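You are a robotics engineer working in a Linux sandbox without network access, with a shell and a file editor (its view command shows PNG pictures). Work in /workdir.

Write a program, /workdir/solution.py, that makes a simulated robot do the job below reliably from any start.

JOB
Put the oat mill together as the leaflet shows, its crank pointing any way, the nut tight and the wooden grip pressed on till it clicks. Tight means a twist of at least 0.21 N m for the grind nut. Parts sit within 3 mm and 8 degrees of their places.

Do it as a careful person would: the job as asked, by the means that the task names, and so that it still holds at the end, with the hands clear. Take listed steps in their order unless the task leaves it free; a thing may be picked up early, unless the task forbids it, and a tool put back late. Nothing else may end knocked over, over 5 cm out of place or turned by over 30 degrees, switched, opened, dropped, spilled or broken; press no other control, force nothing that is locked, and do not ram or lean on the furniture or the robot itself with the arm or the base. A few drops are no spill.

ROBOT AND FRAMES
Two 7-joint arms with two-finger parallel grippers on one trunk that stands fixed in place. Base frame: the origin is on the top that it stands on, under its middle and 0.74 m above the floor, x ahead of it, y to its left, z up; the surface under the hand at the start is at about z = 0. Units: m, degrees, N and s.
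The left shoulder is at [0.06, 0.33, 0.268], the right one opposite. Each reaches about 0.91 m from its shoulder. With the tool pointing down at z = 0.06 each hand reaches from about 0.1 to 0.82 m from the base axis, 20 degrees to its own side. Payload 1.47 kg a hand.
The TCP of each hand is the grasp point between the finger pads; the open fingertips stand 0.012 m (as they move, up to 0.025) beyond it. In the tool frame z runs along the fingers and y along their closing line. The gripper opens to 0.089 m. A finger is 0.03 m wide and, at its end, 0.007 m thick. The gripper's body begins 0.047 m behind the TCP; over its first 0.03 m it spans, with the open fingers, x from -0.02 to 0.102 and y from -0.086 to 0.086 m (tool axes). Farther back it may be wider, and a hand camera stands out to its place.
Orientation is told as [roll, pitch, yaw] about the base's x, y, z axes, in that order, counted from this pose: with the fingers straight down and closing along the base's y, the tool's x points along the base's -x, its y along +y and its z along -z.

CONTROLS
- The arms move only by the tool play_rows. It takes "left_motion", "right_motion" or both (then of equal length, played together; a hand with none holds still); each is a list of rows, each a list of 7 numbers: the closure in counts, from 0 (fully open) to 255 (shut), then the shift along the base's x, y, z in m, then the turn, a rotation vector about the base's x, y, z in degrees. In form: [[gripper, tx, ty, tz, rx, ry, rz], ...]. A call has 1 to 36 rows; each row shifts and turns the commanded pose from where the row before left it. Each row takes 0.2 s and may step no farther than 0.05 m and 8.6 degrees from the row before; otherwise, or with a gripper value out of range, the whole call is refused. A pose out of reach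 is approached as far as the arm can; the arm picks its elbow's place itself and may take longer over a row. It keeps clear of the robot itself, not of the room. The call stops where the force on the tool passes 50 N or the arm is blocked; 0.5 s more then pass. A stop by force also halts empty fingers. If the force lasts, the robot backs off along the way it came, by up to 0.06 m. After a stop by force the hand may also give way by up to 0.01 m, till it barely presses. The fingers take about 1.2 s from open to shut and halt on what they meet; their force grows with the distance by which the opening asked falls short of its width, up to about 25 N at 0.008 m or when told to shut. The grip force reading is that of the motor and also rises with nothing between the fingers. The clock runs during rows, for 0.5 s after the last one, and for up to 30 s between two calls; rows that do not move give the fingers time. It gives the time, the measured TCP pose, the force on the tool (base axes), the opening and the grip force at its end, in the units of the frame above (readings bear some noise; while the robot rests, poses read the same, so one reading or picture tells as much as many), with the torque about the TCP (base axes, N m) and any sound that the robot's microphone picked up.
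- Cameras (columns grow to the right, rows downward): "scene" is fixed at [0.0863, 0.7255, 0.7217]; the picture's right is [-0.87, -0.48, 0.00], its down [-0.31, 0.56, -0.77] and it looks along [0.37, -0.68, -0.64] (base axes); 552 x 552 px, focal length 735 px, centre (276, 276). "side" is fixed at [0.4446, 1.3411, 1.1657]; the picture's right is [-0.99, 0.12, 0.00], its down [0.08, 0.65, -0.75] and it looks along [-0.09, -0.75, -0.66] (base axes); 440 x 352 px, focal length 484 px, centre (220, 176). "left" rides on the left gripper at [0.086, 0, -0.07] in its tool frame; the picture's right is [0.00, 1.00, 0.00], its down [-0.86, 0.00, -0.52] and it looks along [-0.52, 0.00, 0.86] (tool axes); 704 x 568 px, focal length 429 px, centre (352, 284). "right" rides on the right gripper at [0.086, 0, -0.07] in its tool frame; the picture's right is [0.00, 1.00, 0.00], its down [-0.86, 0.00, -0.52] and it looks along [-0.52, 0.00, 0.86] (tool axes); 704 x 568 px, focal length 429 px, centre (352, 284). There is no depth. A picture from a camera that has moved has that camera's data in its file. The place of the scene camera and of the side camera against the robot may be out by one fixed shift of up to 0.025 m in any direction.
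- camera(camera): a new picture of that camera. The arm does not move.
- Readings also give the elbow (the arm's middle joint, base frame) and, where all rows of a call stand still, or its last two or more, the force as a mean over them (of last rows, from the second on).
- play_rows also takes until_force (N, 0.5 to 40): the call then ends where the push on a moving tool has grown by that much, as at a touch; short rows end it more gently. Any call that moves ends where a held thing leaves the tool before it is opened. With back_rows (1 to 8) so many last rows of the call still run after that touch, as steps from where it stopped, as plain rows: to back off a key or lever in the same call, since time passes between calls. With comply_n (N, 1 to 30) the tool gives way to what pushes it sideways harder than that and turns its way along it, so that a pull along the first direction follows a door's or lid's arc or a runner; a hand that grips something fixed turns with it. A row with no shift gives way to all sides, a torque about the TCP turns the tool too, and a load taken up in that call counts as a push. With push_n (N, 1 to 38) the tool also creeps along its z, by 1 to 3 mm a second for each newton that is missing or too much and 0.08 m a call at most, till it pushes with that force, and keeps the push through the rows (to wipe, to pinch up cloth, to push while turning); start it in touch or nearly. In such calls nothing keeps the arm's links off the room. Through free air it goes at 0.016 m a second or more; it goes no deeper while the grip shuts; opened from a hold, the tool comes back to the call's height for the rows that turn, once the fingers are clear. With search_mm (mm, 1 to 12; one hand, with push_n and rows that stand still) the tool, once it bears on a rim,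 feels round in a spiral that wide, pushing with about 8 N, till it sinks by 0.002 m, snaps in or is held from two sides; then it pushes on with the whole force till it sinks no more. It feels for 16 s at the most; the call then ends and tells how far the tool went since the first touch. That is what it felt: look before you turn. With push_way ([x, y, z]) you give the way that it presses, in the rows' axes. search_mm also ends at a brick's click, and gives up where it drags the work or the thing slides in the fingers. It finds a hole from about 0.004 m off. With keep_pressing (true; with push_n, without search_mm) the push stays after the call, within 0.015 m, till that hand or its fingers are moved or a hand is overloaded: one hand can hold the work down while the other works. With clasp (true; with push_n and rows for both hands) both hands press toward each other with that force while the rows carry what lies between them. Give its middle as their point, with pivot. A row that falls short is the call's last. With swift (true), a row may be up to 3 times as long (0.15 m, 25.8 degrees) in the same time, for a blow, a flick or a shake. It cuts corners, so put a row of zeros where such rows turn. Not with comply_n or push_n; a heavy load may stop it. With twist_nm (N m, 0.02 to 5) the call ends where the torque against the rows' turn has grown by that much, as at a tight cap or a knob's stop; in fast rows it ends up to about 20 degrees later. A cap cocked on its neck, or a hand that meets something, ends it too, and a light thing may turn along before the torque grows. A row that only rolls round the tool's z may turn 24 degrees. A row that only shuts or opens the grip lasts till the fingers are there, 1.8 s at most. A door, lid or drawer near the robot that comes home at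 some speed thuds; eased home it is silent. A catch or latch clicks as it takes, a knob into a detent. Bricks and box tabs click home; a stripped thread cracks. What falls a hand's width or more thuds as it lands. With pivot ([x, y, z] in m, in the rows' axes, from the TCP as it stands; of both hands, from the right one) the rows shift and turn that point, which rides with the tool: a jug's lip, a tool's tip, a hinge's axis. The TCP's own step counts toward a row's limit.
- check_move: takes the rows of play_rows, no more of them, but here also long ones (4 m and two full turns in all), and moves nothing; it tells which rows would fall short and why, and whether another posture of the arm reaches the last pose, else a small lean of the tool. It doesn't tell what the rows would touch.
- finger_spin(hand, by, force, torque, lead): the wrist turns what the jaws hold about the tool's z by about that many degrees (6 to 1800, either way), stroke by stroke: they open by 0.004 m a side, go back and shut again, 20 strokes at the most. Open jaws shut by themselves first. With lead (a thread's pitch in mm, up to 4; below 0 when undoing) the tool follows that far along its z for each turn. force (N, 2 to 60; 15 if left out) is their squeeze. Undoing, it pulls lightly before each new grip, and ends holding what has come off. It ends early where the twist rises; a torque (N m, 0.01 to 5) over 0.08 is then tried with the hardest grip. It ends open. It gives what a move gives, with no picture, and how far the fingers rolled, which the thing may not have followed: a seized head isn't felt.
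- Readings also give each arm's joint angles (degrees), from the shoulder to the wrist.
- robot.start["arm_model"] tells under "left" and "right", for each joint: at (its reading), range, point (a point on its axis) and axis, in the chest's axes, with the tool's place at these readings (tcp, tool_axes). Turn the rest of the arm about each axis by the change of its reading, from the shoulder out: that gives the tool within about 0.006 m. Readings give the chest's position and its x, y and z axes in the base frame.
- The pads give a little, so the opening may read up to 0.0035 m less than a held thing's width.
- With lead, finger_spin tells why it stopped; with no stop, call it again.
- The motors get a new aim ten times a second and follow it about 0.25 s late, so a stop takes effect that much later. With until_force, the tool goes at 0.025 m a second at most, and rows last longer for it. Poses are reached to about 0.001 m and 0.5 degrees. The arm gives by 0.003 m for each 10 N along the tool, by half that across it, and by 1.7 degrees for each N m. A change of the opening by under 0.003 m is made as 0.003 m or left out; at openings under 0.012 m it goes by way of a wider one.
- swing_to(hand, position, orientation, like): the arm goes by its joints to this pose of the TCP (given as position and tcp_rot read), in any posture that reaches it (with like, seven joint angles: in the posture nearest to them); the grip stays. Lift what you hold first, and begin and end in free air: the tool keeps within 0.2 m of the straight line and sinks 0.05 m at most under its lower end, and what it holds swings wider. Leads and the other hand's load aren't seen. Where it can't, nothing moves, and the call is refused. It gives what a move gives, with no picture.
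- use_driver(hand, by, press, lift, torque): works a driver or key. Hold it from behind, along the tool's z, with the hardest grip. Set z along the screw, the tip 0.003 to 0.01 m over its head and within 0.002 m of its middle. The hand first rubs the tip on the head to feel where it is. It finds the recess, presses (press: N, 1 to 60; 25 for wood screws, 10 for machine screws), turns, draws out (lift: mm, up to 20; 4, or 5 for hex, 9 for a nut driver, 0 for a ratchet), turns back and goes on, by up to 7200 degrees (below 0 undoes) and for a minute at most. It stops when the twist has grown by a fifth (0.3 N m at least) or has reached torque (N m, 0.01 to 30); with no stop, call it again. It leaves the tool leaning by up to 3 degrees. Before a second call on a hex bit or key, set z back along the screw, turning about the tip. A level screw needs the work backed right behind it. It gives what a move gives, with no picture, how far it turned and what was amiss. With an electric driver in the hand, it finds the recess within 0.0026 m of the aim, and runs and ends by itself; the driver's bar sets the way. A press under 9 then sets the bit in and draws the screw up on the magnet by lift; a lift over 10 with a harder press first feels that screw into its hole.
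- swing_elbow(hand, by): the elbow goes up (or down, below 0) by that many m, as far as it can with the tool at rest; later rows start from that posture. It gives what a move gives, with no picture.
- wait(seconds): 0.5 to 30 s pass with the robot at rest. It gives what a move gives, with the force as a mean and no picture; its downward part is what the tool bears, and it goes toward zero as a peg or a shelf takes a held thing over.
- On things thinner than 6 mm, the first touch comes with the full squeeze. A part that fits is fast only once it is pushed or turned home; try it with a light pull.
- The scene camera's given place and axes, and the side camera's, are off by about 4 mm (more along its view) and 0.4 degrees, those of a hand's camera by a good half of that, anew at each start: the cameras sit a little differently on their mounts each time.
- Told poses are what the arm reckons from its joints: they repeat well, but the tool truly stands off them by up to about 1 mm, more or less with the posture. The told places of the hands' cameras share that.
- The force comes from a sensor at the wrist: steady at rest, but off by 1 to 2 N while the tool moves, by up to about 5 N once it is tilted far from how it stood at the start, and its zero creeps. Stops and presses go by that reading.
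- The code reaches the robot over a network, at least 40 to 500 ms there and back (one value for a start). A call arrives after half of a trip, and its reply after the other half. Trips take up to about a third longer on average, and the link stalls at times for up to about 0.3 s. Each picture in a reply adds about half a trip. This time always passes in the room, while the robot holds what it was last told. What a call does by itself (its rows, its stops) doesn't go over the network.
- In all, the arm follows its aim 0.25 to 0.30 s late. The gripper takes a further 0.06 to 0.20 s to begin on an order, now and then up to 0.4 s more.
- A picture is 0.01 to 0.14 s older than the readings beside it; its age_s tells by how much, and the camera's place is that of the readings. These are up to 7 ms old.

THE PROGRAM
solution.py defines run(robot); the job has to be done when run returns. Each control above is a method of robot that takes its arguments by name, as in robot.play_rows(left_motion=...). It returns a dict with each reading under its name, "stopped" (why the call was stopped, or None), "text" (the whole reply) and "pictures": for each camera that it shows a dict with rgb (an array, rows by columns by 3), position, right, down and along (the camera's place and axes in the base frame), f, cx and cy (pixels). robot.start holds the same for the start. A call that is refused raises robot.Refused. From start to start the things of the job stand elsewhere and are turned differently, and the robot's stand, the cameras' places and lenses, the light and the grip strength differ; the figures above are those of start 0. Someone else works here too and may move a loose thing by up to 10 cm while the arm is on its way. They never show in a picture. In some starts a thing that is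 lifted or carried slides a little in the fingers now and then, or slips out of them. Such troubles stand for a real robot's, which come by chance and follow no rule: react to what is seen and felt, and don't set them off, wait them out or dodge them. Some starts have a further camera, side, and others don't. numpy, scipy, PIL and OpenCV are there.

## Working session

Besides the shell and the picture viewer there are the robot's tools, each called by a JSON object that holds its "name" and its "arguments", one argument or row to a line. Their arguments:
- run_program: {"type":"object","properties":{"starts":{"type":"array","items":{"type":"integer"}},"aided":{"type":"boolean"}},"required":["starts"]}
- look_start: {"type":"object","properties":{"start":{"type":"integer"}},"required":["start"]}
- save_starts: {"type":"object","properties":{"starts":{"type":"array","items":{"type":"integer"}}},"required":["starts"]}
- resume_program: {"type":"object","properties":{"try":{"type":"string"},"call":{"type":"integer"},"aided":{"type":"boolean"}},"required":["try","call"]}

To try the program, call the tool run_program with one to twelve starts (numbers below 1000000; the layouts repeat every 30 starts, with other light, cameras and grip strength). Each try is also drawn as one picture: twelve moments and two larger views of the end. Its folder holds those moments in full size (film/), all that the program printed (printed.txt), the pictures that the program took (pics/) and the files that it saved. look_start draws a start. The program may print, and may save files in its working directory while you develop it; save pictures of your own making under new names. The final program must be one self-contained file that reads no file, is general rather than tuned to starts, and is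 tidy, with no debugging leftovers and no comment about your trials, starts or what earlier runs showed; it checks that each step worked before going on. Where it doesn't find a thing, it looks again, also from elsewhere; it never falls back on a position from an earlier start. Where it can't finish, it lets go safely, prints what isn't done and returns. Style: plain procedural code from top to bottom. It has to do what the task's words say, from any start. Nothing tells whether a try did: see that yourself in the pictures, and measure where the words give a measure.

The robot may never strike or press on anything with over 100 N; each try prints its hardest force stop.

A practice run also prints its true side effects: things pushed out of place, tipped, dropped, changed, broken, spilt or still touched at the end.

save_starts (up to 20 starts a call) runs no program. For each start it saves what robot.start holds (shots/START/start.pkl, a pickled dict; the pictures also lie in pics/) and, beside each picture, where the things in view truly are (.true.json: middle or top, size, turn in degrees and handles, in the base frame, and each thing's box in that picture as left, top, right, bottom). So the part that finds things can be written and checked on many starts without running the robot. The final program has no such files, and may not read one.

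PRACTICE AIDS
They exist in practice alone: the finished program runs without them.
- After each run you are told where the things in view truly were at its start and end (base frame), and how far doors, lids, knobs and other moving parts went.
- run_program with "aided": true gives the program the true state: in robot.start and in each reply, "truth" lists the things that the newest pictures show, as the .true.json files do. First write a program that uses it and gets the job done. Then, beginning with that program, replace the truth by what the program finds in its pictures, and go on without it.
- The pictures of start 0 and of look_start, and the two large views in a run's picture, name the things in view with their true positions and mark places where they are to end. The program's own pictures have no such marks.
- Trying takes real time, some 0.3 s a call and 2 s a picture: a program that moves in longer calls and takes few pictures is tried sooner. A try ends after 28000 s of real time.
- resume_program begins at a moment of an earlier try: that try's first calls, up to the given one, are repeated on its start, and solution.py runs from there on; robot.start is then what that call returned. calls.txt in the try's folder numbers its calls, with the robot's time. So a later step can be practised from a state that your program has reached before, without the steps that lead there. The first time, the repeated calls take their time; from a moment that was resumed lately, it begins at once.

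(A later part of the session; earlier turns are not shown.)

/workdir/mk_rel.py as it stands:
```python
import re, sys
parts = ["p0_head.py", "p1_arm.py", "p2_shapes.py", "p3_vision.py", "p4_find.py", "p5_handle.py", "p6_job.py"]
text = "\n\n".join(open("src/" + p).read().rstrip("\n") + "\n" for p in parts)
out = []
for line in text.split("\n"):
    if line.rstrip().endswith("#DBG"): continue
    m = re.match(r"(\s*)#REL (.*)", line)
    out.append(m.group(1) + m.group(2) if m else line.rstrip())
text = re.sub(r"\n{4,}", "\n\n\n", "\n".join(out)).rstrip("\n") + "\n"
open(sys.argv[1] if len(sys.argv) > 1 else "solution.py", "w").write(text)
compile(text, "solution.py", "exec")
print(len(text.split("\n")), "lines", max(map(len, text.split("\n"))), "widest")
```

{"name": "run_program", "arguments": {
  "starts": [242,243,244,245,246,247,248,249]
}}

```text
start 242: the program ran to its end; ended at 994 s after 362 calls; force stops 0; side effects: none; picture: runs/044_start242/film.png
truly, at the start (base frame, m): mill stand middle [0.352, -0.061, 0.085], turned -49.0 degrees; flour pan middle [0.483, 0.261, 0.023], turned -117.0 degrees; grey bed stone middle [0.234, 0.123, 0.009], turned 103.0 degrees; square drive sleeve middle [0.457, -0.453, 0.044], turned -93.0 degrees; beige runner stone middle [0.28, 0.233, 0.02], turned -17.0 degrees; copper hopper middle [0.392, -0.337, 0.026], turned -111.0 degrees; black crank middle [0.463, -0.332, 0.033], turned -93.0 degrees; white collar middle [0.311, -0.376, 0.015], turned -93.0 degrees; grind nut middle [0.272, -0.34, 0.018], turned 82.0 degrees; wooden grip middle [0.305, -0.43, 0.023], turned 26.0 degrees; parts board middle [0.406, 0.191, 0.005], turned -89.0 degrees; parts board middle [0.386, -0.38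, 0.013], turned -93.0 degrees; oat mill leaflet middle [0.643, -0.1, 0.133], turned -90.0 degrees; teal washcloth middle [0.355, -0.58, 0.023], its own corners [[0.35, -0.589, 0.003], [0.463, -0.602, 0.005], [0.404, -0.633, 0.036], [0.226, -0.607, 0.003]], 26% lying open
truly, at the end (base frame, m): mill stand middle [0.352, -0.061, 0.085], turned -49.0 degrees; flour pan middle [0.353, -0.06, 0.031], turned -163.0 degrees; grey bed stone middle [0.352, -0.06, 0.065], turned 59.0 degrees; square drive sleeve middle [0.352, -0.06, 0.107], turned -33.0 degrees; beige runner stone middle [0.352, -0.06, 0.085], turned 59.0 degrees; copper hopper middle [0.353, -0.06, 0.112], turned -33.0 degrees; black crank middle [0.377, -0.076, 0.14], turned -33.0 degrees; white collar middle [0.352, -0.061, 0.148], turned -77.0 degrees; grind nut middle [0.352, -0.061, 0.16], turned -28.0 degrees; wooden grip middle [0.408, -0.096, 0.151], turned -68.0 degrees
The oat mill is put together.

start 243: the program ran to its end; ended at 983 s after 461 calls; force stops 0; side effects: none; picture: runs/044_start243/film.png
truly, at the start (base frame, m): mill stand middle [0.281, -0.06, 0.085], turned 17.0 degrees; flour pan middle [0.451, 0.335, 0.022], turned -103.0 degrees; grey bed stone middle [0.213, 0.131, 0.016], turned -128.0 degrees; square drive sleeve middle [0.418, -0.395, 0.044], turned -90.0 degrees; beige runner stone middle [0.246, 0.233, 0.021], turned -68.0 degrees; copper hopper middle [0.248, -0.43, 0.026], turned 173.0 degrees; black crank middle [0.418, -0.274, 0.033], turned -90.0 degrees; white collar middle [0.183, -0.327, 0.005], turned -125.0 degrees; grind nut middle [0.211, -0.243, 0.009], turned -106.0 degrees; wooden grip middle [0.347,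 -0.349, 0.023], turned 110.0 degrees; parts board middle [0.343, -0.325, 0.013], turned -90.0 degrees; oat mill leaflet middle [0.601, -0.036, 0.133], turned -90.0 degrees; parts board middle [0.348, 0.218, 0.005], turned -93.0 degrees; teal washcloth middle [0.305, -0.53, 0.023], its own corners [[0.3, -0.539, 0.003], [0.413, -0.552, 0.005], [0.354, -0.583, 0.036], [0.176, -0.557, 0.003]], 26% lying open
truly, at the end (base frame, m): mill stand middle [0.281, -0.06, 0.085], turned 17.0 degrees; flour pan middle [0.282, -0.059, 0.031], turned 167.0 degrees; grey bed stone middle [0.281, -0.06, 0.065], turned -68.0 degrees; square drive sleeve middle [0.281, -0.059, 0.108], turned -33.0 degrees; beige runner stone middle [0.282, -0.06, 0.085], turned -32.0 degrees; copper hopper middle [0.281, -0.059, 0.112], turned 147.0 degrees; black crank middle [0.305, -0.075, 0.14], turned -33.0 degrees; white collar middle [0.282, -0.06, 0.148], turned -81.0 degrees; grind nut middle [0.281, -0.06, 0.16], turned 96.0 degrees; wooden grip middle [0.336, -0.095, 0.151], turned -83.0 degrees
Mishap: the grey bed stone is not in the fingers
Mishap: the wooden grip is not in the fingers
The oat mill is put together.

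start 244: the program ran to its end; ended at 935 s after 429 calls; force stops 0; side effects: none; picture: runs/044_start244/film.png
truly, at the start (base frame, m): mill stand middle [0.25, -0.053, 0.085], turned -165.0 degrees; flour pan middle [0.455, 0.273, 0.023], turned 52.0 degrees; grey bed stone middle [0.271, 0.168, 0.019], turned -170.0 degrees; square drive sleeve middle [0.418, -0.395, 0.044], turned -90.0 degrees; beige runner stone middle [0.185, 0.149, 0.011], turned 95.0 degrees; copper hopper middle [0.278, -0.24, 0.026], turned 108.0 degrees; black crank middle [0.418, -0.274, 0.033], turned -90.0 degrees; white collar middle [0.21, -0.24, 0.005], turned 107.0 degrees; grind nut middle [0.187, -0.292, 0.008], turned 21.0 degrees; wooden grip middle [0.482, -0.225, 0.016], turned -15.0 degrees; oat mill leaflet middle [0.593, -0.05, 0.133], turned -90.0 degrees; parts board middle [0.352, 0.225, 0.005], turned -94.0 degrees; parts board middle [0.343, -0.325, 0.013], turned -90.0 degrees; teal washcloth middle [0.305, -0.53, 0.023], its own corners [[0.3, -0.539, 0.003], [0.413, -0.552, 0.005], [0.354, -0.583, 0.036], [0.176, -0.557, 0.003]], 26% lying open
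truly, at the end (base frame, m): mill stand middle [0.25, -0.053, 0.085], turned -165.0 degrees; flour pan middle [0.249, -0.053, 0.031], turned -129.0 degrees; grey bed stone middle [0.249, -0.053, 0.065], turned -165.0 degrees; square drive sleeve middle [0.25, -0.053, 0.107], turned -15.0 degrees; beige runner stone middle [0.25, -0.053, 0.085], turned 167.0 degrees; copper hopper middle [0.25, -0.053, 0.112], turned 164.0 degrees; black crank middle [0.278, -0.06, 0.14], turned -15.0 degrees; white collar middle [0.249, -0.053, 0.148], turned 46.0 degrees; grind nut middle [0.25, -0.053, 0.16], turned -144.0 degrees; wooden grip middle [0.314, -0.07, 0.151], turned -41.0 degrees
The oat mill is put together.

start 245: the program ran to its end; ended at 1036 s after 409 calls; force stops 0; side effects: none; picture: runs/044_start245/film.png
truly, at the start (base frame, m): mill stand middle [0.41, -0.021, 0.085], turned -158.0 degrees; flour pan middle [0.459, 0.356, 0.023], turned -33.0 degrees; grey bed stone middle [0.235, 0.23, 0.009], turned -134.0 degrees; square drive sleeve middle [0.468, -0.345, 0.044], turned -90.0 degrees; beige runner stone middle [0.318, 0.318, 0.021], turned -91.0 degrees; copper hopper middle [0.388, -0.215, 0.026], turned -90.0 degrees; black crank middle [0.468, -0.224, 0.033], turned -90.0 degrees; white collar middle [0.235, -0.227, 0.005], turned 10.0 degrees; grind nut middle [0.262, -0.316, 0.01], turned 40.0 degrees; wooden grip middle [0.417, -0.353, 0.023], turned -137.0 degrees; parts board middle [0.392, 0.286, 0.005], turned -91.0 degrees; oat mill leaflet middle [0.634, 0.017, 0.133], turned -91.0 degrees; parts board middle [0.393, -0.275, 0.013], turned -90.0 degrees
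truly, at the end (base frame, m): mill stand middle [0.41, -0.021, 0.085], turned -159.0 degrees; flour pan middle [0.411, -0.021, 0.031], turned -94.0 degrees; grey bed stone middle [0.41, -0.021, 0.065], turned -103.0 degrees; square drive sleeve middle [0.411, -0.021, 0.108], turned -47.0 degrees; beige runner stone middle [0.411, -0.022, 0.085], turned -137.0 degrees; copper hopper middle [0.41, -0.021, 0.112], turned -137.0 degrees; black crank middle [0.43, -0.042, 0.14], turned -47.0 degrees; white collar middle [0.411, -0.021, 0.148], turned 7.0 degrees; grind nut middle [0.41, -0.021, 0.16], turned -142.0 degrees; wooden grip middle [0.456, -0.069, 0.151], turned -82.0 degrees
The oat mill is put together.

start 246: the program ran to its end; ended at 906 s after 416 calls; force stops 0; side effects: none; picture: runs/044_start246/film.png
truly, at the start (base frame, m): mill stand middle [0.35, -0.059, 0.085], turned -88.0 degrees; flour pan middle [0.337, 0.344, 0.023], turned 96.0 degrees; grey bed stone middle [0.209, 0.146, 0.015], turned 157.0 degrees; square drive sleeve middle [0.418, -0.395, 0.044], turned -90.0 degrees; beige runner stone middle [0.186, 0.23, 0.011], turned 91.0 degrees; copper hopper middle [0.285, -0.236, 0.026], turned -47.0 degrees; black crank middle [0.418, -0.274, 0.033], turned -90.0 degrees; white collar middle [0.238, -0.353, 0.015], turned -136.0 degrees; grind nut middle [0.211, -0.286, 0.009], turned -126.0 degrees; wooden grip middle [0.292, -0.372, 0.023], turned -21.0 degrees; oat mill leaflet middle [0.589, -0.074, 0.133], turned -93.0 degrees; parts board middle [0.343, -0.325, 0.013], turned -90.0 degrees; parts board middle [0.335, 0.242, 0.005], turned -83.0 degrees; teal washcloth middle [0.305, -0.53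, 0.023], its own corners [[0.3, -0.539, 0.003], [0.413, -0.552, 0.005], [0.354, -0.583, 0.036], [0.176, -0.557, 0.003]], 26% lying open
truly, at the end (base frame, m): mill stand middle [0.35, -0.059, 0.085], turned -88.0 degrees; flour pan middle [0.35, -0.059, 0.031], turned 5.0 degrees; grey bed stone middle [0.35, -0.059, 0.065], turned -145.0 degrees; square drive sleeve middle [0.35, -0.059, 0.108], turned -32.0 degrees; beige runner stone middle [0.351, -0.059, 0.085], turned 148.0 degrees; copper hopper middle [0.351, -0.059, 0.112], turned 58.0 degrees; black crank middle [0.375, -0.074, 0.14], turned -32.0 degrees; white collar middle [0.35, -0.059, 0.148], turned -164.0 degrees; grind nut middle [0.35, -0.059, 0.16], turned -51.0 degrees; wooden grip middle [0.407, -0.094, 0.151], turned 64.0 degrees
The oat mill is put together.

start 247: the program ran to its end; ended at 953 s after 396 calls; force stops 0; side effects: none; picture: runs/044_start247/film.png
truly, at the start (base frame, m): mill stand middle [0.436, 0.001, 0.085], turned -4.0 degrees; flour pan middle [0.433, 0.24, 0.023], turned -170.0 degrees; grey bed stone middle [0.241, 0.278, 0.009], turned 1.0 degrees; square drive sleeve middle [0.467, -0.336, 0.044], turned -82.0 degrees; beige runner stone middle [0.318, 0.305, 0.021], turned -90.0 degrees; copper hopper middle [0.298, -0.355, 0.026], turned -10.0 degrees; black crank middle [0.45, -0.216, 0.033], turned -82.0 degrees; white collar middle [0.298, -0.217, 0.015], turned -25.0 degrees; grind nut middle [0.241, -0.24, 0.008], turned 77.0 degrees; wooden grip middle [0.4, -0.273, 0.023], turned 85.0 degrees; parts board middle [0.383, -0.277, 0.013], turned -82.0 degrees; oat mill leaflet middle [0.637, -0.027, 0.133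], turned -90.0 degrees; parts board middle [0.393, 0.275, 0.005], turned -90.0 degrees; teal washcloth middle [0.355, -0.48, 0.023], its own corners [[0.35, -0.489, 0.003], [0.463, -0.502, 0.005], [0.404, -0.533, 0.036], [0.226, -0.507, 0.003]], 26% lying open
truly, at the end (base frame, m): mill stand middle [0.436, 0.001, 0.085], turned -4.0 degrees; flour pan middle [0.437, 0.001, 0.031], turned 145.0 degrees; grey bed stone middle [0.437, 0.0, 0.065], turned 46.0 degrees; square drive sleeve middle [0.437, 0.0, 0.107], turned -28.0 degrees; beige runner stone middle [0.437, 0.0, 0.085], turned -118.0 degrees; copper hopper middle [0.437, 0.001, 0.112], turned -29.0 degrees; black crank middle [0.463, -0.013, 0.14], turned -28.0 degrees; white collar middle [0.437, 0.001, 0.148], turned 6.0 degrees; grind nut middle [0.436, 0.001, 0.16], turned -27.0 degrees; wooden grip middle [0.495, -0.031, 0.151], turned -174.0 degrees
Mishap: the black crank is not in the fingers
The oat mill is put together.

start 248: the program ran to its end; ended at 1164 s after 546 calls; force stops 0; side effects: none; picture: runs/044_start248/film.png
truly, at the start (base frame, m): mill stand middle [0.201, -0.116, 0.085], turned -153.0 degrees; flour pan middle [0.347, 0.276, 0.023], turned -157.0 degrees; grey bed stone middle [0.206, 0.088, 0.019], turned 137.0 degrees; square drive sleeve middle [0.368, -0.445, 0.044], turned -90.0 degrees; beige runner stone middle [0.141, 0.224, 0.011], turned 131.0 degrees; copper hopper middle [0.298, -0.344, 0.026], turned 51.0 degrees; black crank middle [0.368, -0.324, 0.033], turned -90.0 degrees; white collar middle [0.167, -0.348, 0.011], turned 41.0 degrees; grind nut middle [0.213, -0.305, 0.018], turned -90.0 degrees; wooden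 grip middle [0.405, -0.435, 0.023], turned 46.0 degrees; oat mill leaflet middle [0.542, -0.143, 0.133], turned -88.0 degrees; teal washcloth middle [0.255, -0.58, 0.023], its own corners [[0.25, -0.589, 0.003], [0.363, -0.602, 0.005], [0.304, -0.633, 0.036], [0.126, -0.607, 0.003]], 26% lying open; parts board middle [0.293, -0.375, 0.013], turned -90.0 degrees; parts board middle [0.293, 0.175, 0.005], turned -90.0 degrees
truly, at the end (base frame, m): mill stand middle [0.201, -0.116, 0.085], turned -153.0 degrees; flour pan middle [0.2, -0.115, 0.031], turned 16.0 degrees; grey bed stone middle [0.2, -0.116, 0.065], turned 145.0 degrees; square drive sleeve middle [0.201, -0.116, 0.107], turned -31.0 degrees; beige runner stone middle [0.201, -0.117, 0.085], turned 150.0 degrees; copper hopper middle [0.201, -0.116, 0.112], turned 147.0 degrees; black crank middle [0.225, -0.131, 0.14], turned -30.0 degrees; white collar middle [0.201, -0.116, 0.148], turned 66.0 degrees; grind nut middle [0.201, -0.116, 0.16], turned -29.0 degrees; wooden grip middle [0.257, -0.15, 0.151], turned -68.0 degrees; bath bomb press leaflet middle [0.542, 0.35, 0.893], turned -90.0 degrees
Mishap: the copper hopper is not in the fingers
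Mishap: the arm does not get over the white collar
Mishap: the white collar is not in the fingers
The oat mill is put together.

start 249: the program ran to its end; ended at 935 s after 403 calls; force stops 0; side effects: none; picture: runs/044_start249/film.png
truly, at the start (base frame, m): mill stand middle [0.424, -0.023, 0.085], turned 163.0 degrees; flour pan middle [0.423, 0.235, 0.023], turned -54.0 degrees; grey bed stone middle [0.233, 0.216, 0.009], turned 125.0 degrees; square drive sleeve middle [0.478, -0.337, 0.044], turned -92.0 degrees; beige runner stone middle [0.265, 0.304, 0.019], turned 86.0 degrees; copper hopper middle [0.36, -0.172, 0.026], turned -100.0 degrees; black crank middle [0.482, -0.216, 0.033], turned -92.0 degrees; white collar middle [0.172, -0.256, 0.005], turned -159.0 degrees; grind nut middle [0.247, -0.238, 0.008], turned -41.0 degrees; wooden grip middle [0.42, -0.207, 0.023], turned -168.0 degrees; parts board middle [0.405, -0.264, 0.013], turned -92.0 degrees; oat mill leaflet middle [0.649, -0.019, 0.133], turned -90.0 degrees; parts board middle [0.393, 0.275, 0.005], turned -90.0 degrees; teal washcloth middle [0.355, -0.48, 0.023], its own corners [[0.35, -0.489, 0.003], [0.463, -0.502, 0.005], [0.404, -0.533, 0.036], [0.226, -0.507, 0.003]], 26% lying open
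truly, at the end (base frame, m): mill stand middle [0.424, -0.023, 0.085], turned 163.0 degrees; flour pan middle [0.425, -0.024, 0.031], turned -84.0 degrees; grey bed stone middle [0.425, -0.023, 0.065], turned 155.0 degrees; square drive sleeve middle [0.425, -0.023, 0.107], turned -48.0 degrees; beige runner stone middle [0.425, -0.023, 0.085], turned 134.0 degrees; copper hopper middle [0.425, -0.023, 0.112], turned -137.0 degrees; black crank middle [0.445, -0.044, 0.14], turned -47.0 degrees; white collar middle [0.424, -0.023, 0.148], turned 154.0 degrees; grind nut middle [0.424, -0.023, 0.16], turned -10.0 degrees; wooden grip middle [0.47, -0.071, 0.151], turned -34.0 degrees
Mishap: the beige runner stone is not in the fingers
The oat mill is put together.
```

```bash
cd /workdir && ls runs | tail -12 && grep -E "NEAR WALL|ELBOW|HARD|blocked|swing off|does not get over" runs/044_*/log.txt runs/044_*/printed.txt | cut -c1-220 | head -60; cp -r src src_run44
```

```text
042_start29
042_start4
042_start9
043_start20
044_start242
044_start243
044_start244
044_start245
044_start246
044_start247
044_start248
044_start249
runs/044_start248/log.txt:swing off stopped (right hand): the held thing left the tool; the commanded pose is now the measured one [  77.0039  -49.2939  -52.8329  150.3569  -31.1631   73.3023 -110.6025] [  75.5  -47.7  -
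runs/044_start248/log.txt:MISHAP the arm does not get over the white collar
runs/044_start248/log.txt:swing off stopped (right hand): the held thing left the tool; the commanded pose is now the measured one [ 51.478  -23.828   -4.3649 150.1714  10.7506  37.2893  90.7259] [ 51.6 -22.2  -7.  150.3
runs/044_start248/printed.txt:Mishap: the arm does not get over the white collar
```

```bash
cd /workdir && python3 mk_rel.py release_run44.py && wc release_run44.py && grep -n -i -E "DBG|debug|truth|start [0-9]|run [0-9]|open\(|trial|np\.save|imwrite" release_run44.py | head -20
```

```text
2336 lines 130 widest
  2335  15293 122002 release_run44.py
```

```bash
cd /workdir && grep -n -B12 -A25 "does not get over" runs/044_start248/log.txt | cut -c1-220; cat runs/044_start248/printed.txt | cut -c1-200 | tail -20
```

```text
375-    move miss [-0.1  0.7 -0.7 -0.2  0.1 -0.1] None
376-  posture right 11.6 11.1 [ -33.  -55.  -38.  162.   -8.   88. -129.] path 3
377-    fingers 0.0887 0 0.0884
378-  picture 61 right t 627.9 cpu 217 09:31:43
379-  look at collar 0.9 [ 170.2 -347.6    7.6] [-0.63 -0.01  0.78] -179.9 moved 0.8 
380-  posture right 7.22 5.4 [  37.  -39.  -59.  163.  -26.   74. -150.] path 3
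381-  picture 62 right t 632.3 cpu 218 09:31:48
382-  look at collar 0.94 [ 170.3 -347.7    7.5] [-0.62  0.01  0.78] -179.9 moved 0.1 
383-  posture right 21.13 15.05 [-49.  38.  55. 137. 160. -75.  29.] path 3
384-  posture right 21.63 15.55 [-49.  38.  55. 137. 160. -75.  29.] path 3
385-  posture right 0.51 0.0 [ 34. -38.  -9. 103. -26. 118.  96.] path 3
386- grasp collar right (180, 90, True) direct False 13.05 of 3 total 21.13 [-49.  38.  55. 137. 160. -75.  29.] 0.0887
387:MISHAP the arm does not get over the white collar
388-DUMP mishap2 t 643.7
389-  posture right 11.85 11.1 [ -19.  -66.  -50.  161.  -18.   92. -115.] path 1
390-  picture 63 right t 651.5 cpu 221 09:32:03
391-  look at collar 0.89 [ 170.3 -347.5    7.9] [-0.66 -0.    0.76] -179.9 moved 0.3 
392-  posture right 7.18 5.4 [  37.  -39.  -58.  163.  -26.   74. -150.] path 3
393-  picture 64 right t 655.8 cpu 221 09:32:07
394-  look at collar 0.9 [ 170.8 -348.2    7.6] [-0.62  0.02  0.78] -180.0 moved 0.9 
395-  posture right 19.92 16.59 [-29. -16.  -7. 158.   3.  84. 161.] path 3
396-  posture right 20.42 17.09 [-29. -16.  -7. 158.   3.  84. 161.] path 3
397-  posture right 0.51 0.0 [ 34. -38.  -9. 103. -26. 118.  96.] path 3
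398- grasp collar right (150, 80, True) direct False 13.59 of 4 total 19.92 [-29. -16.  -7. 158.   3.  84. 161.] 0.0887
399-  picture 65 right t 671.5 cpu 222 09:32:20
400-  look at collar 0.91 [ 170.7 -348.1    7.6] [-0.62  0.01  0.78] -180.0 moved 0.1 
401-    move miss [-0.1  0.6 -0.6  0.   0.1 -0.1] None
402-  picture 66 right t 674.2 cpu 223 09:32:23
403-  look at collar 0.92 [ 170.8 -348.2    7.6] [-0.63  0.01  0.78] -180.0 moved 0.1 
404-    move miss [-0.9  0.4 -0.3  0.1 -0.1 -0.1] None
405-    move miss [ 0.3 -0.  -0.4  0.1 -0.1 -0. ] None
406-    move miss [-0.3  0.4 -0.6  0.1 -0.1 -0. ] None
407-  picture 67 right t 679.2 cpu 224 09:32:29
408-  at grasp None 0.62 0.2 [-1.5 -0.2  2. ]
409-    fingers 0 255 0.0226
410-  closed 0.0226 [-0.7 -0.5  1.5] hold [-16.2502  -0.      22.1471] was y -0.10604923875009997
411-    move miss [ 0.3  0.1  0.1  0.1 -0.1 -0. ] None
412-    move miss [-0.2  0.2 -0.4  0.1 -0.1 -0. ] None
Mishap: the copper hopper is not in the fingers
Mishap: the arm does not get over the white collar
Mishap: the white collar is not in the fingers
The oat mill is put together.
```

```bash
cd /workdir && python3 mk_rel.py solution.py && python3 -c "import ast;ast.parse(open('solution.py').read())" && python3 -m pyflakes solution.py 2>&1 | head; sed -n 1,420p solution.py
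```

```text
2336 lines 130 widest
python3.13: No module named pyflakes
"""Puts the oat mill together: pan, bed stone, sleeve, runner stone, hopper, crank, collar, nut, grip."""
import itertools
import math

import cv2
import numpy as np
from scipy.spatial.transform import Rotation

EX, EY, EZ = np.eye(3)
HANDS = ("left", "right")
SIDE = {"left": -1, "right": 1}
TOOL_DOWN = np.diag([-1.0, 1.0, -1.0])
CAMERA_ON_TOOL = np.array([0.086, 0.0, -0.07])
FULL_OPENING = 0.0887


class Trouble(Exception):
    """A step did not work; the text says which."""


# ---------------------------------------------------------------- geometry

def turn(axis, degrees):
    """Rotation matrix about an axis."""
    return Rotation.from_rotvec(unit(axis) * math.radians(degrees)).as_matrix()


def unit(v):
    v = np.asarray(v, float)
    return v / np.maximum(np.linalg.norm(v, axis=-1, keepdims=True), 1e-12)


def angle_between(a, b):
    return math.degrees(math.acos(np.clip(unit(a) @ unit(b), -1, 1)))


def rotvec(R):
    return Rotation.from_matrix(R).as_rotvec()


def from_rotvec(v):
    return Rotation.from_rotvec(v).as_matrix()


def upright_to(axis):
    """The smallest rotation that takes the vertical to this axis."""
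    normal = np.cross(EZ, axis)
    return turn(normal if np.linalg.norm(normal) > 1e-9 else EX, angle_between(EZ, axis))


def heading(v):
    return math.degrees(math.atan2(v[1], v[0]))


def wrap(degrees, period=360.0):
    return (degrees + period / 2) % period - period / 2


def tool_rotation(yaw, lean=0.0):
    """Fingers down; lean tips the hand about its closing line so that the camera rises."""
    return turn(EZ, yaw) @ turn(EY, lean) @ TOOL_DOWN


def compose(a, b):
    """Pose b, given in the frame of pose a. A pose is (position, rotation)."""
    return a[0] + a[1] @ b[0], a[1] @ b[1]


def invert(a):
    return -a[1].T @ a[0], a[1].T


def shifted(pose, shift):
    return pose[0] + np.asarray(shift, float), pose[1]


def nudged(pose, step):
    return pose[0] + step[:3], from_rotvec(step[3:]) @ pose[1]


def difference(pose, reference):
    return np.concatenate([pose[0] - reference[0], rotvec(pose[1] @ reference[1].T)])


# ---------------------------------------------------------------- the arms' kinematics and clearance

def forward(model, joints):
    """Joint points, joint axes, TCP and tool rotation for each row of joint angles."""
    change = np.radians(np.atleast_2d(joints) - model["at"])
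    R = np.tile(np.eye(3), (len(change), 1, 1))
    t = np.tile(model["chest"], (len(change), 1))
    points, axes = [], []
    for j, (axis, point) in enumerate(zip(model["axis"], model["point"])):
        K = np.cross(np.eye(3), axis)
        points.append(R @ point + t)
        axes.append(R @ axis)
        a = change[:, j, None, None]
        R = R @ (np.eye(3) + np.sin(a) * K + (1 - np.cos(a)) * (K @ K))
        t = points[-1] - R @ point
    return np.stack(points, 1), np.stack(axes, 1), R @ model["tcp"] + t, R @ model["tool_axes"].T


def inverse(model, position, rotation, joints, rounds):
    """Least joint change that reaches the poses; also the miss and how far each is from a singular posture."""
    joints = np.array(joints, float)
    for _ in range(rounds):
        points, axes, tcp, R = forward(model, joints)
        miss = np.hstack([position - tcp, 0.2 * rotvec(rotation @ R.transpose(0, 2, 1))])
        J = np.concatenate([np.cross(axes, tcp[:, None] - points), 0.2 * axes], 2)
        JJ = J.transpose(0, 2, 1) @ J
        step = (J @ np.linalg.solve(JJ + 1e-4 * np.eye(6), miss[..., None]))[..., 0]
        joints += np.degrees(step * np.minimum(1, 0.6 / (np.abs(step).max(1, keepdims=True) + 1e-9)))
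    return joints, np.linalg.norm(miss, axis=1), np.sqrt(np.maximum(np.linalg.eigvalsh(JJ)[:, 0], 0))


ARM_RADII = np.array([0.05] * 5 + [0.048] * 5 + [0.05, 0.05, 0.045, 0.043, 0.04, 0.036, 0.036, 0.042, 0.042, 0.04])
UPPER_ARM, WRIST = slice(0, 9), slice(14, 20)


def arm_spheres(hand, points, axes, R):
    """Centres of the spheres that cover an arm, from its foot to its wrist."""
    s = SIDE[hand]
    shoulder, elbow, wrist = points[:, 1], points[:, 3], points[:, 4]
    upper, fore = s * axes[:, 2], s * axes[:, 4]
    at_shoulder, at_elbow, at_wrist = s * axes[:, 1], s * axes[:, 3], s * axes[:, 5]
    centres = [shoulder * [1, 1, k] for k in (0.1, 0.33, 0.55, 0.78, 1)]
    centres += [shoulder + 0.07 * at_shoulder, shoulder + 0.06 * at_shoulder + 0.08 * upper,
                shoulder + 0.14 * upper, shoulder + 0.22 * upper,
                elbow + 0.025 * at_elbow, elbow - 0.07 * at_elbow,
                wrist - 0.25 * fore - 0.07 * at_elbow, wrist - 0.22 * fore, wrist - 0.16 * fore,
                wrist - 0.11 * fore - 0.015 * at_wrist, wrist - 0.07 * fore - 0.06 * at_wrist,
                wrist - 0.06 * at_wrist, wrist,
                points[:, 6] - 0.11 * R[:, :, 2], points[:, 6] - 0.05 * R[:, :, 2]]
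    return np.stack(centres, 1)


def fingertip(opening):
    """How far the fingertips stand beyond the TCP."""
    return math.sqrt(0.055 ** 2 - (opening / 2 - 0.009) ** 2) - 0.03


def hand_spheres(opening):
    """Spheres (x, y, z, radius) that cover the gripper and its camera, in the tool frame."""
    tip, half = fingertip(opening), opening / 2
    balls = [(0.094, 0, -0.085, 0.021), (0.075, 0, -0.099, 0.007), (0.062, 0, -0.107, 0.007),
             (0.049, 0, -0.115, 0.007), (0, 0, -0.072, 0.022), (0, 0, -0.054, 0.007)]
    for s in (-1, 1):
        balls += [(x, s * (half + 0.0035), tip - z, 0.0035)
                  for x in (-0.012, -0.004, 0.004, 0.012) for z in (0.003, 0.011, 0.02, 0.03, 0.04)]
        balls += [(x, s * (half + 0.007), tip - z, 0.006) for x in (-0.005, 0.005) for z in (0.016, 0.027, 0.038)]
        balls += [(0, s * (half + 0.012), tip - 0.05, 0.014), (0, s * (half + 0.03), tip - 0.07, 0.011),
                  (0, s * max(0.048, half + 0.034), -0.07, 0.011), (0, s * 0.03, -0.075, 0.026),
                  (0, s * 0.02, -0.105, 0.033), (0, s * 0.01, -0.145, 0.042)]
        balls += [(x, s * y, -0.06, 0.012) for x in (-0.013, 0.013) for y in (0.014, 0.042)]
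        balls += [(s * (0.022 + 0.0018 * k), 0, -0.052 - 0.009 * k, 0.006) for k in range(6)]
        balls += [(-0.049, s * 0.007, z, 0.012) for z in (-0.092, -0.114)]
    return np.array(balls)


def tube(centre, R, outer, height, inner=-1.0, gap=0.0):
    """A cylinder about the z of R, hollow if inner is given; gap is the distance to keep from it."""
    return {"centre": np.asarray(centre, float), "R": R, "half": np.array([outer, inner, height / 2]),
            "round": True, "gap": gap}


def block(centre, R, size, gap=0.0):
    return {"centre": np.asarray(centre, float), "R": R, "half": np.asarray(size) / 2, "round": False, "gap": gap}


def clearance(centres, radii, solids):
    """For each set of spheres, the least distance to any of the solids."""
    least = np.full(len(centres), 1.0)
    low = centres.min((0, 1)) - 0.1
    high = centres.max((0, 1)) + 0.1
    for solid in solids:
        a, b, c = solid["half"]
        reach = np.abs(solid["R"]) @ ((a, a, c) if solid["round"] else (a, b, c))
        if np.any(solid["centre"] + reach < low) or np.any(solid["centre"] - reach > high):
            continue
        local = (centres - solid["centre"]) @ solid["R"]
        if solid["round"]:
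            r = np.hypot(local[..., 0], local[..., 1])
            out = [np.maximum(r - a, b - r), np.abs(local[..., 2]) - c]
        else:
            out = [np.abs(local[..., k]) - h for k, h in enumerate((a, b, c))]
        distance = np.sqrt(sum(np.maximum(o, 0) ** 2 for o in out)) + np.minimum(np.maximum.reduce(out), 0)
        least = np.minimum(least, (distance - radii).min(1) - solid["gap"])
    return least


def sphere_gap(a, radii_a, b, radii_b):
    squared = (a * a).sum(-1)[:, :, None] + (b * b).sum(-1)[:, None] - 2 * a @ b.transpose(0, 2, 1)
    return (np.sqrt(np.maximum(squared, 0)) - radii_a[:, None] - radii_b).min((1, 2))


def hand_clearance(positions, rotations, balls, solids):
    return clearance(balls[:, :3] @ rotations.transpose(0, 2, 1) + positions[:, None], balls[:, 3], solids)


def other_hand(hand):
    return HANDS[1 - HANDS.index(hand)]


def arm_clearance(world, hand, joints, balls, solids):
    """Least distance of the arm's links to the solids, and of arm and hand to the robot itself."""
    points, axes, tcp, R = forward(world["model"][hand], joints)
    links = arm_spheres(hand, points, axes, R)
    large = balls[balls[:, 3] > 0.01]
    far_end = np.concatenate([links[:, WRIST], large[:, :3] @ R.transpose(0, 2, 1) + tcp[:, None]], 1)
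    far_radii = np.concatenate([ARM_RADII[WRIST], large[:, 3]])
    shy = np.where(np.arange(len(far_radii)) < 6, 0.033, 0.021)
    least = np.minimum(clearance(links[:, 5:], ARM_RADII[5:], solids),
                       sphere_gap(far_end, far_radii + shy, links[:, UPPER_ARM], ARM_RADII[UPPER_ARM]))
    least = np.minimum(least, sphere_gap(far_end[:, 6:], far_radii[6:], links[:, 9:14], ARM_RADII[9:14]))
    other = other_hand(hand)
    points, axes, tcp, R = forward(world["model"][other], joints_of(world, other))
    body = hand_spheres(FULL_OPENING)
    body = body[body[:, 3] > 0.005]
    its = np.concatenate([arm_spheres(other, points, axes, R), (body[:, :3] @ R[0].T + tcp)[None]], 1)
    mine = np.concatenate([links[:, 5:14], far_end], 1)
    return np.minimum(least, sphere_gap(mine, np.concatenate([ARM_RADII[5:14], far_radii]),
                                        its, np.concatenate([ARM_RADII, body[:, 3]])) - 0.022)


def joint_strain(model, joints):
    """Zero for postures well inside the joint ranges, large near their ends."""
    low, high = model["range"].T
    room = np.minimum(joints - low, high - joints)
    comfort = np.array([40, 35, 40, 20, 40, 30, 45])
    return (np.maximum(1 - room / comfort, 0) ** 2).sum(1) * 4 + 100.0 * (room < comfort * 0.25).any(1)


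def posture_seeds(world, hand, position):
    """Starting guesses that cover the elbow's and the wrist's choices."""
    azimuth = SIDE[hand] * heading(position - world["model"][hand]["point"][0])
    return np.array([[azimuth - 0.8 * swivel, -10, swivel, 135, roll, bend, 0]
                     for swivel in (-75, -35, 0, 35, 75)
                     for roll, bend in ((0, 55), (-80, 45), (80, 45), (-110, -25), (110, -25))])


def best_postures(world, hand, routes, costs, balls, solids, count=3):
    """Ranks routes (equally long lists of tool poses) with the posture in which each should begin."""
    model, now = world["model"][hand], joints_of(world, hand)
    seeds = [np.vstack([posture_seeds(world, hand, route[0][0]), now]) for route in routes]
    which = np.repeat(np.arange(len(routes)), len(seeds[0]))
    positions = np.array([[p for p, _ in route] for route in routes])
    rotations = np.array([[R for _, R in route] for route in routes])
    joints = np.vstack(seeds)
    facing = forward(model, joints)[3].transpose(0, 2, 1) @ rotations[which, 0]
    joints[:, 6] += SIDE[hand] * np.degrees(np.arctan2(facing[:, 1, 0], facing[:, 0, 0]))
    first = joints = wrap(inverse(model, positions[which, 0], rotations[which, 0], joints, 22)[0])
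    total = np.asarray(costs, float)[which] + np.abs(first - now) @ np.array([2, 2, 2, 1, 2, 1, 1]) / 900
    total += 1.0 * (first[:, 5] < 0)
    for barred in world["barred"][hand]:
        total += 6.0 * (np.abs(first - barred).max(1) < 25)
    worst = np.zeros(len(which))
    for k in range(positions.shape[1]):
        before = joints
        joints, miss, manipulability = inverse(model, positions[which, k], rotations[which, k], joints, 5)
        room = arm_clearance(world, hand, joints, balls, solids)
        strain = joint_strain(model, joints) + (np.maximum(1 - room / 0.04, 0) * 1.5) ** 2
        strain += np.maximum(0.05 - manipulability, 0) * 50 + (joints[:, 2] / 120) ** 2 * 0.4
        strain += 100.0 * ((miss > 0.001) | (room < 0.004) | (np.abs(joints - before).max(1) > 45))
        worst = np.maximum(worst, strain)
        keep = worst < 50
        which, first, joints, total, worst = which[keep], first[keep], joints[keep], total[keep], worst[keep]
        if not len(which):
            return []
    ranked = []
    for k in np.argsort(total + worst):
        if all(which[k] != index or np.abs(first[k] - q).max() > 40 for _, index, q in ranked):
            ranked.append((total[k] + worst[k], which[k], first[k]))
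            if len(ranked) == count:
                break
    return ranked


def joint_path(world, hand, goal, balls, solids):
    """Postures that lead to the goal with room all along the way, or None."""
    model, start = world["model"][hand], joints_of(world, hand)

    def keeps_clear(stops, spacing, groups):
        joints = np.vstack([np.linspace(a, b, 3 + int(np.abs(b - a).max() / spacing)) for a, b in zip(stops, stops[1:])])
        _, _, tcp, R = forward(model, joints)
        room = np.array([hand_clearance(tcp, R, balls, group) for group in groups] +
                        [arm_clearance(world, hand, joints, balls, solids)])
        wanted = np.minimum(room[:, :1] + np.abs(joints - start).max(1) * 0.0006,
                            room[:, -1:] + np.abs(joints - goal).max(1) * 0.0006)
        return np.all(room >= np.minimum(0.022, wanted - 0.002))

    def room_along(*stops):
        return keeps_clear(stops, 6, [solids]) and keeps_clear(stops, 2, [[solid] for solid in solids])

    if room_along(start, goal):
        return [goal]
    rng = np.random.default_rng(0)
    low, high = model["range"].T
    for spread in (8, 16, 28, 45):
        for _ in range(30):
            offset = rng.normal(0, spread, 7)
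            share = rng.uniform(0, 0.5, 7)
            stops = [np.clip(start + (goal - start) * s + offset, low + 8, high - 8) for s in (share, 1 - share)]
            if room_along(start, *stops, goal):
                return stops + [goal]
    return None


# ---------------------------------------------------------------- moving

def joints_of(world, hand):
    return np.array(world["reading"][hand + "_joint angles"], float)


def tool_pose(world, hand):
    reading = world["reading"]
    R = Rotation.from_euler("xyz", reading[hand + "_tcp_rot"], degrees=True).as_matrix() @ TOOL_DOWN
    return np.array(reading[hand + "_position"], float), R


def force_on(world, hand):
    return np.array(world["reading"][hand + "_force"], float)


def opening_of(world, hand):
    return world["reading"][hand + "_grip_width"]


def play(robot, world, hand, rows, **options):
    """Plays rows and keeps track of the pose that the arm is told to hold; tells why they stopped, if they did."""
    stop, aim = None, world["aim"][hand]
    while rows and not stop:
        reply = robot.play_rows(**{hand + "_motion": rows[:36]}, **options)
        take_reply(world, reply)
        start, stop, tool = aim[0], reply["stopped"], tool_pose(world, hand)
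        for row in rows[:36]:
            aim = nudged(aim, np.array([*row[1:4], *np.radians(row[4:])]))
        if stop:
            way = unit(aim[0] - start)
            aim = start + way * (way @ (tool[0] - start)), aim[1]
        off = difference(aim, tool)
        if "push_n" in options or np.linalg.norm(off[:3]) > 0.003 or np.linalg.norm(off[3:]) > 0.02:
            aim = tool
        world["aim"][hand], rows = aim, rows[36:]
    return stop


def take_reply(world, reply):
    world["reading"] = reply
    world["heard"] += str(reply.get("heard") or "")


def rows_along(world, hand, poses, step):
    """Rows that take the tool through these poses in straight lines."""
    rows = []
    for start, end in zip([world["aim"][hand], *poses], poses):
        change = difference(end, start)
        shift, spin = change[:3], np.degrees(change[3:])
        count = max(1, math.ceil(np.linalg.norm(shift) / step), math.ceil(np.linalg.norm(spin) / 7))
        rows += [[world["closure"][hand], *map(float, shift / count), *map(float, spin / count)]] * count
    return rows


def can_follow(robot, world, hand, *poses):
    """Whether the arm would get through these poses from where it is; if not, its posture is noted."""
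    reply = robot.check_move(**{hand + "_motion": rows_along(world, hand, poses, 0.02)[:36]})
    if hand + " hand would fall short" in reply:
        world["barred"][hand].append(joints_of(world, hand))
        return False
    return True


def free_share(world, hand, pose):
    """How much of a straight move the arm can make before its links come too near the room."""
    model, joints, change = world["model"][hand], [joints_of(world, hand)[None]], difference(pose, world["aim"][hand])
    _, _, tcp, R = forward(model, joints[0])
    shares = np.linspace(0, 1, 11)
    for share in shares[1:]:
        position, rotation = nudged((tcp[0], R[0]), change * share)
        joints.append(inverse(model, position[None], rotation[None], joints[-1], 4)[0])
    points, axes, _, R = forward(model, np.vstack(joints))
    walls = [solid for solid in world["room"] if not solid["round"]]
    room = clearance(arm_spheres(hand, points, axes, R)[:, 5:], ARM_RADII[5:], walls)
    return shares[np.minimum.accumulate(room) > min(room[0], 0) - 0.003][-1]


def move(robot, world, hand, pose, step=0.025, **options):
    """A straight move of the tool, with the elbow raised first if it needs room; tells why it did not arrive, if it didn't."""
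    share, raised = free_share(world, hand, pose), 0
    while share < 1 and raised < 4:
        try:
            take_reply(world, robot.swing_elbow(hand=hand, by=0.03))
        except robot.Refused:
            break
        share, raised = free_share(world, hand, pose), raised + 1
    goal = nudged(world["aim"][hand], difference(pose, world["aim"][hand]) * share)
    stop = play(robot, world, hand, rows_along(world, hand, [goal], step), **options)
    short = difference(tool_pose(world, hand), pose)
    return stop or ("fell short" if np.linalg.norm(short[:3]) > 0.003 or np.linalg.norm(short[3:]) > 0.035 else None)


def swing_step(robot, world, hand, joints):
    """One swing to a posture, in halves if it is refused as a whole; tells whether it arrived."""
    _, _, tcp, R = forward(world["model"][hand], joints)
    angles = Rotation.from_matrix(R[0] @ TOOL_DOWN).as_euler("xyz", degrees=True)
    try:
        take_reply(world, robot.swing_to(hand=hand, position=tcp[0].tolist(), orientation=angles.tolist(),
                                         like=joints.tolist()))
    except robot.Refused:
        now = joints_of(world, hand)
        return np.abs(joints - now).max() > 12 and swing_step(robot, world, hand, (now + joints) / 2) and \
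            np.abs(joints - joints_of(world, hand)).max() < 0.8 * np.abs(joints - now).max() and \
            swing_step(robot, world, hand, joints)
    arrived = np.linalg.norm(tool_pose(world, hand)[0] - tcp[0]) < 0.002
    world["aim"][hand] = (tcp[0], R[0]) if arrived else tool_pose(world, hand)
    return not world["reading"]["stopped"] and np.abs(joints_of(world, hand) - joints).max() < 20


def swing(robot, world, hand, path):
    """Follows a list of postures in short swings; tells whether it arrived. A goal that the arm shuns is noted."""
    world["parked"].discard(hand)
```

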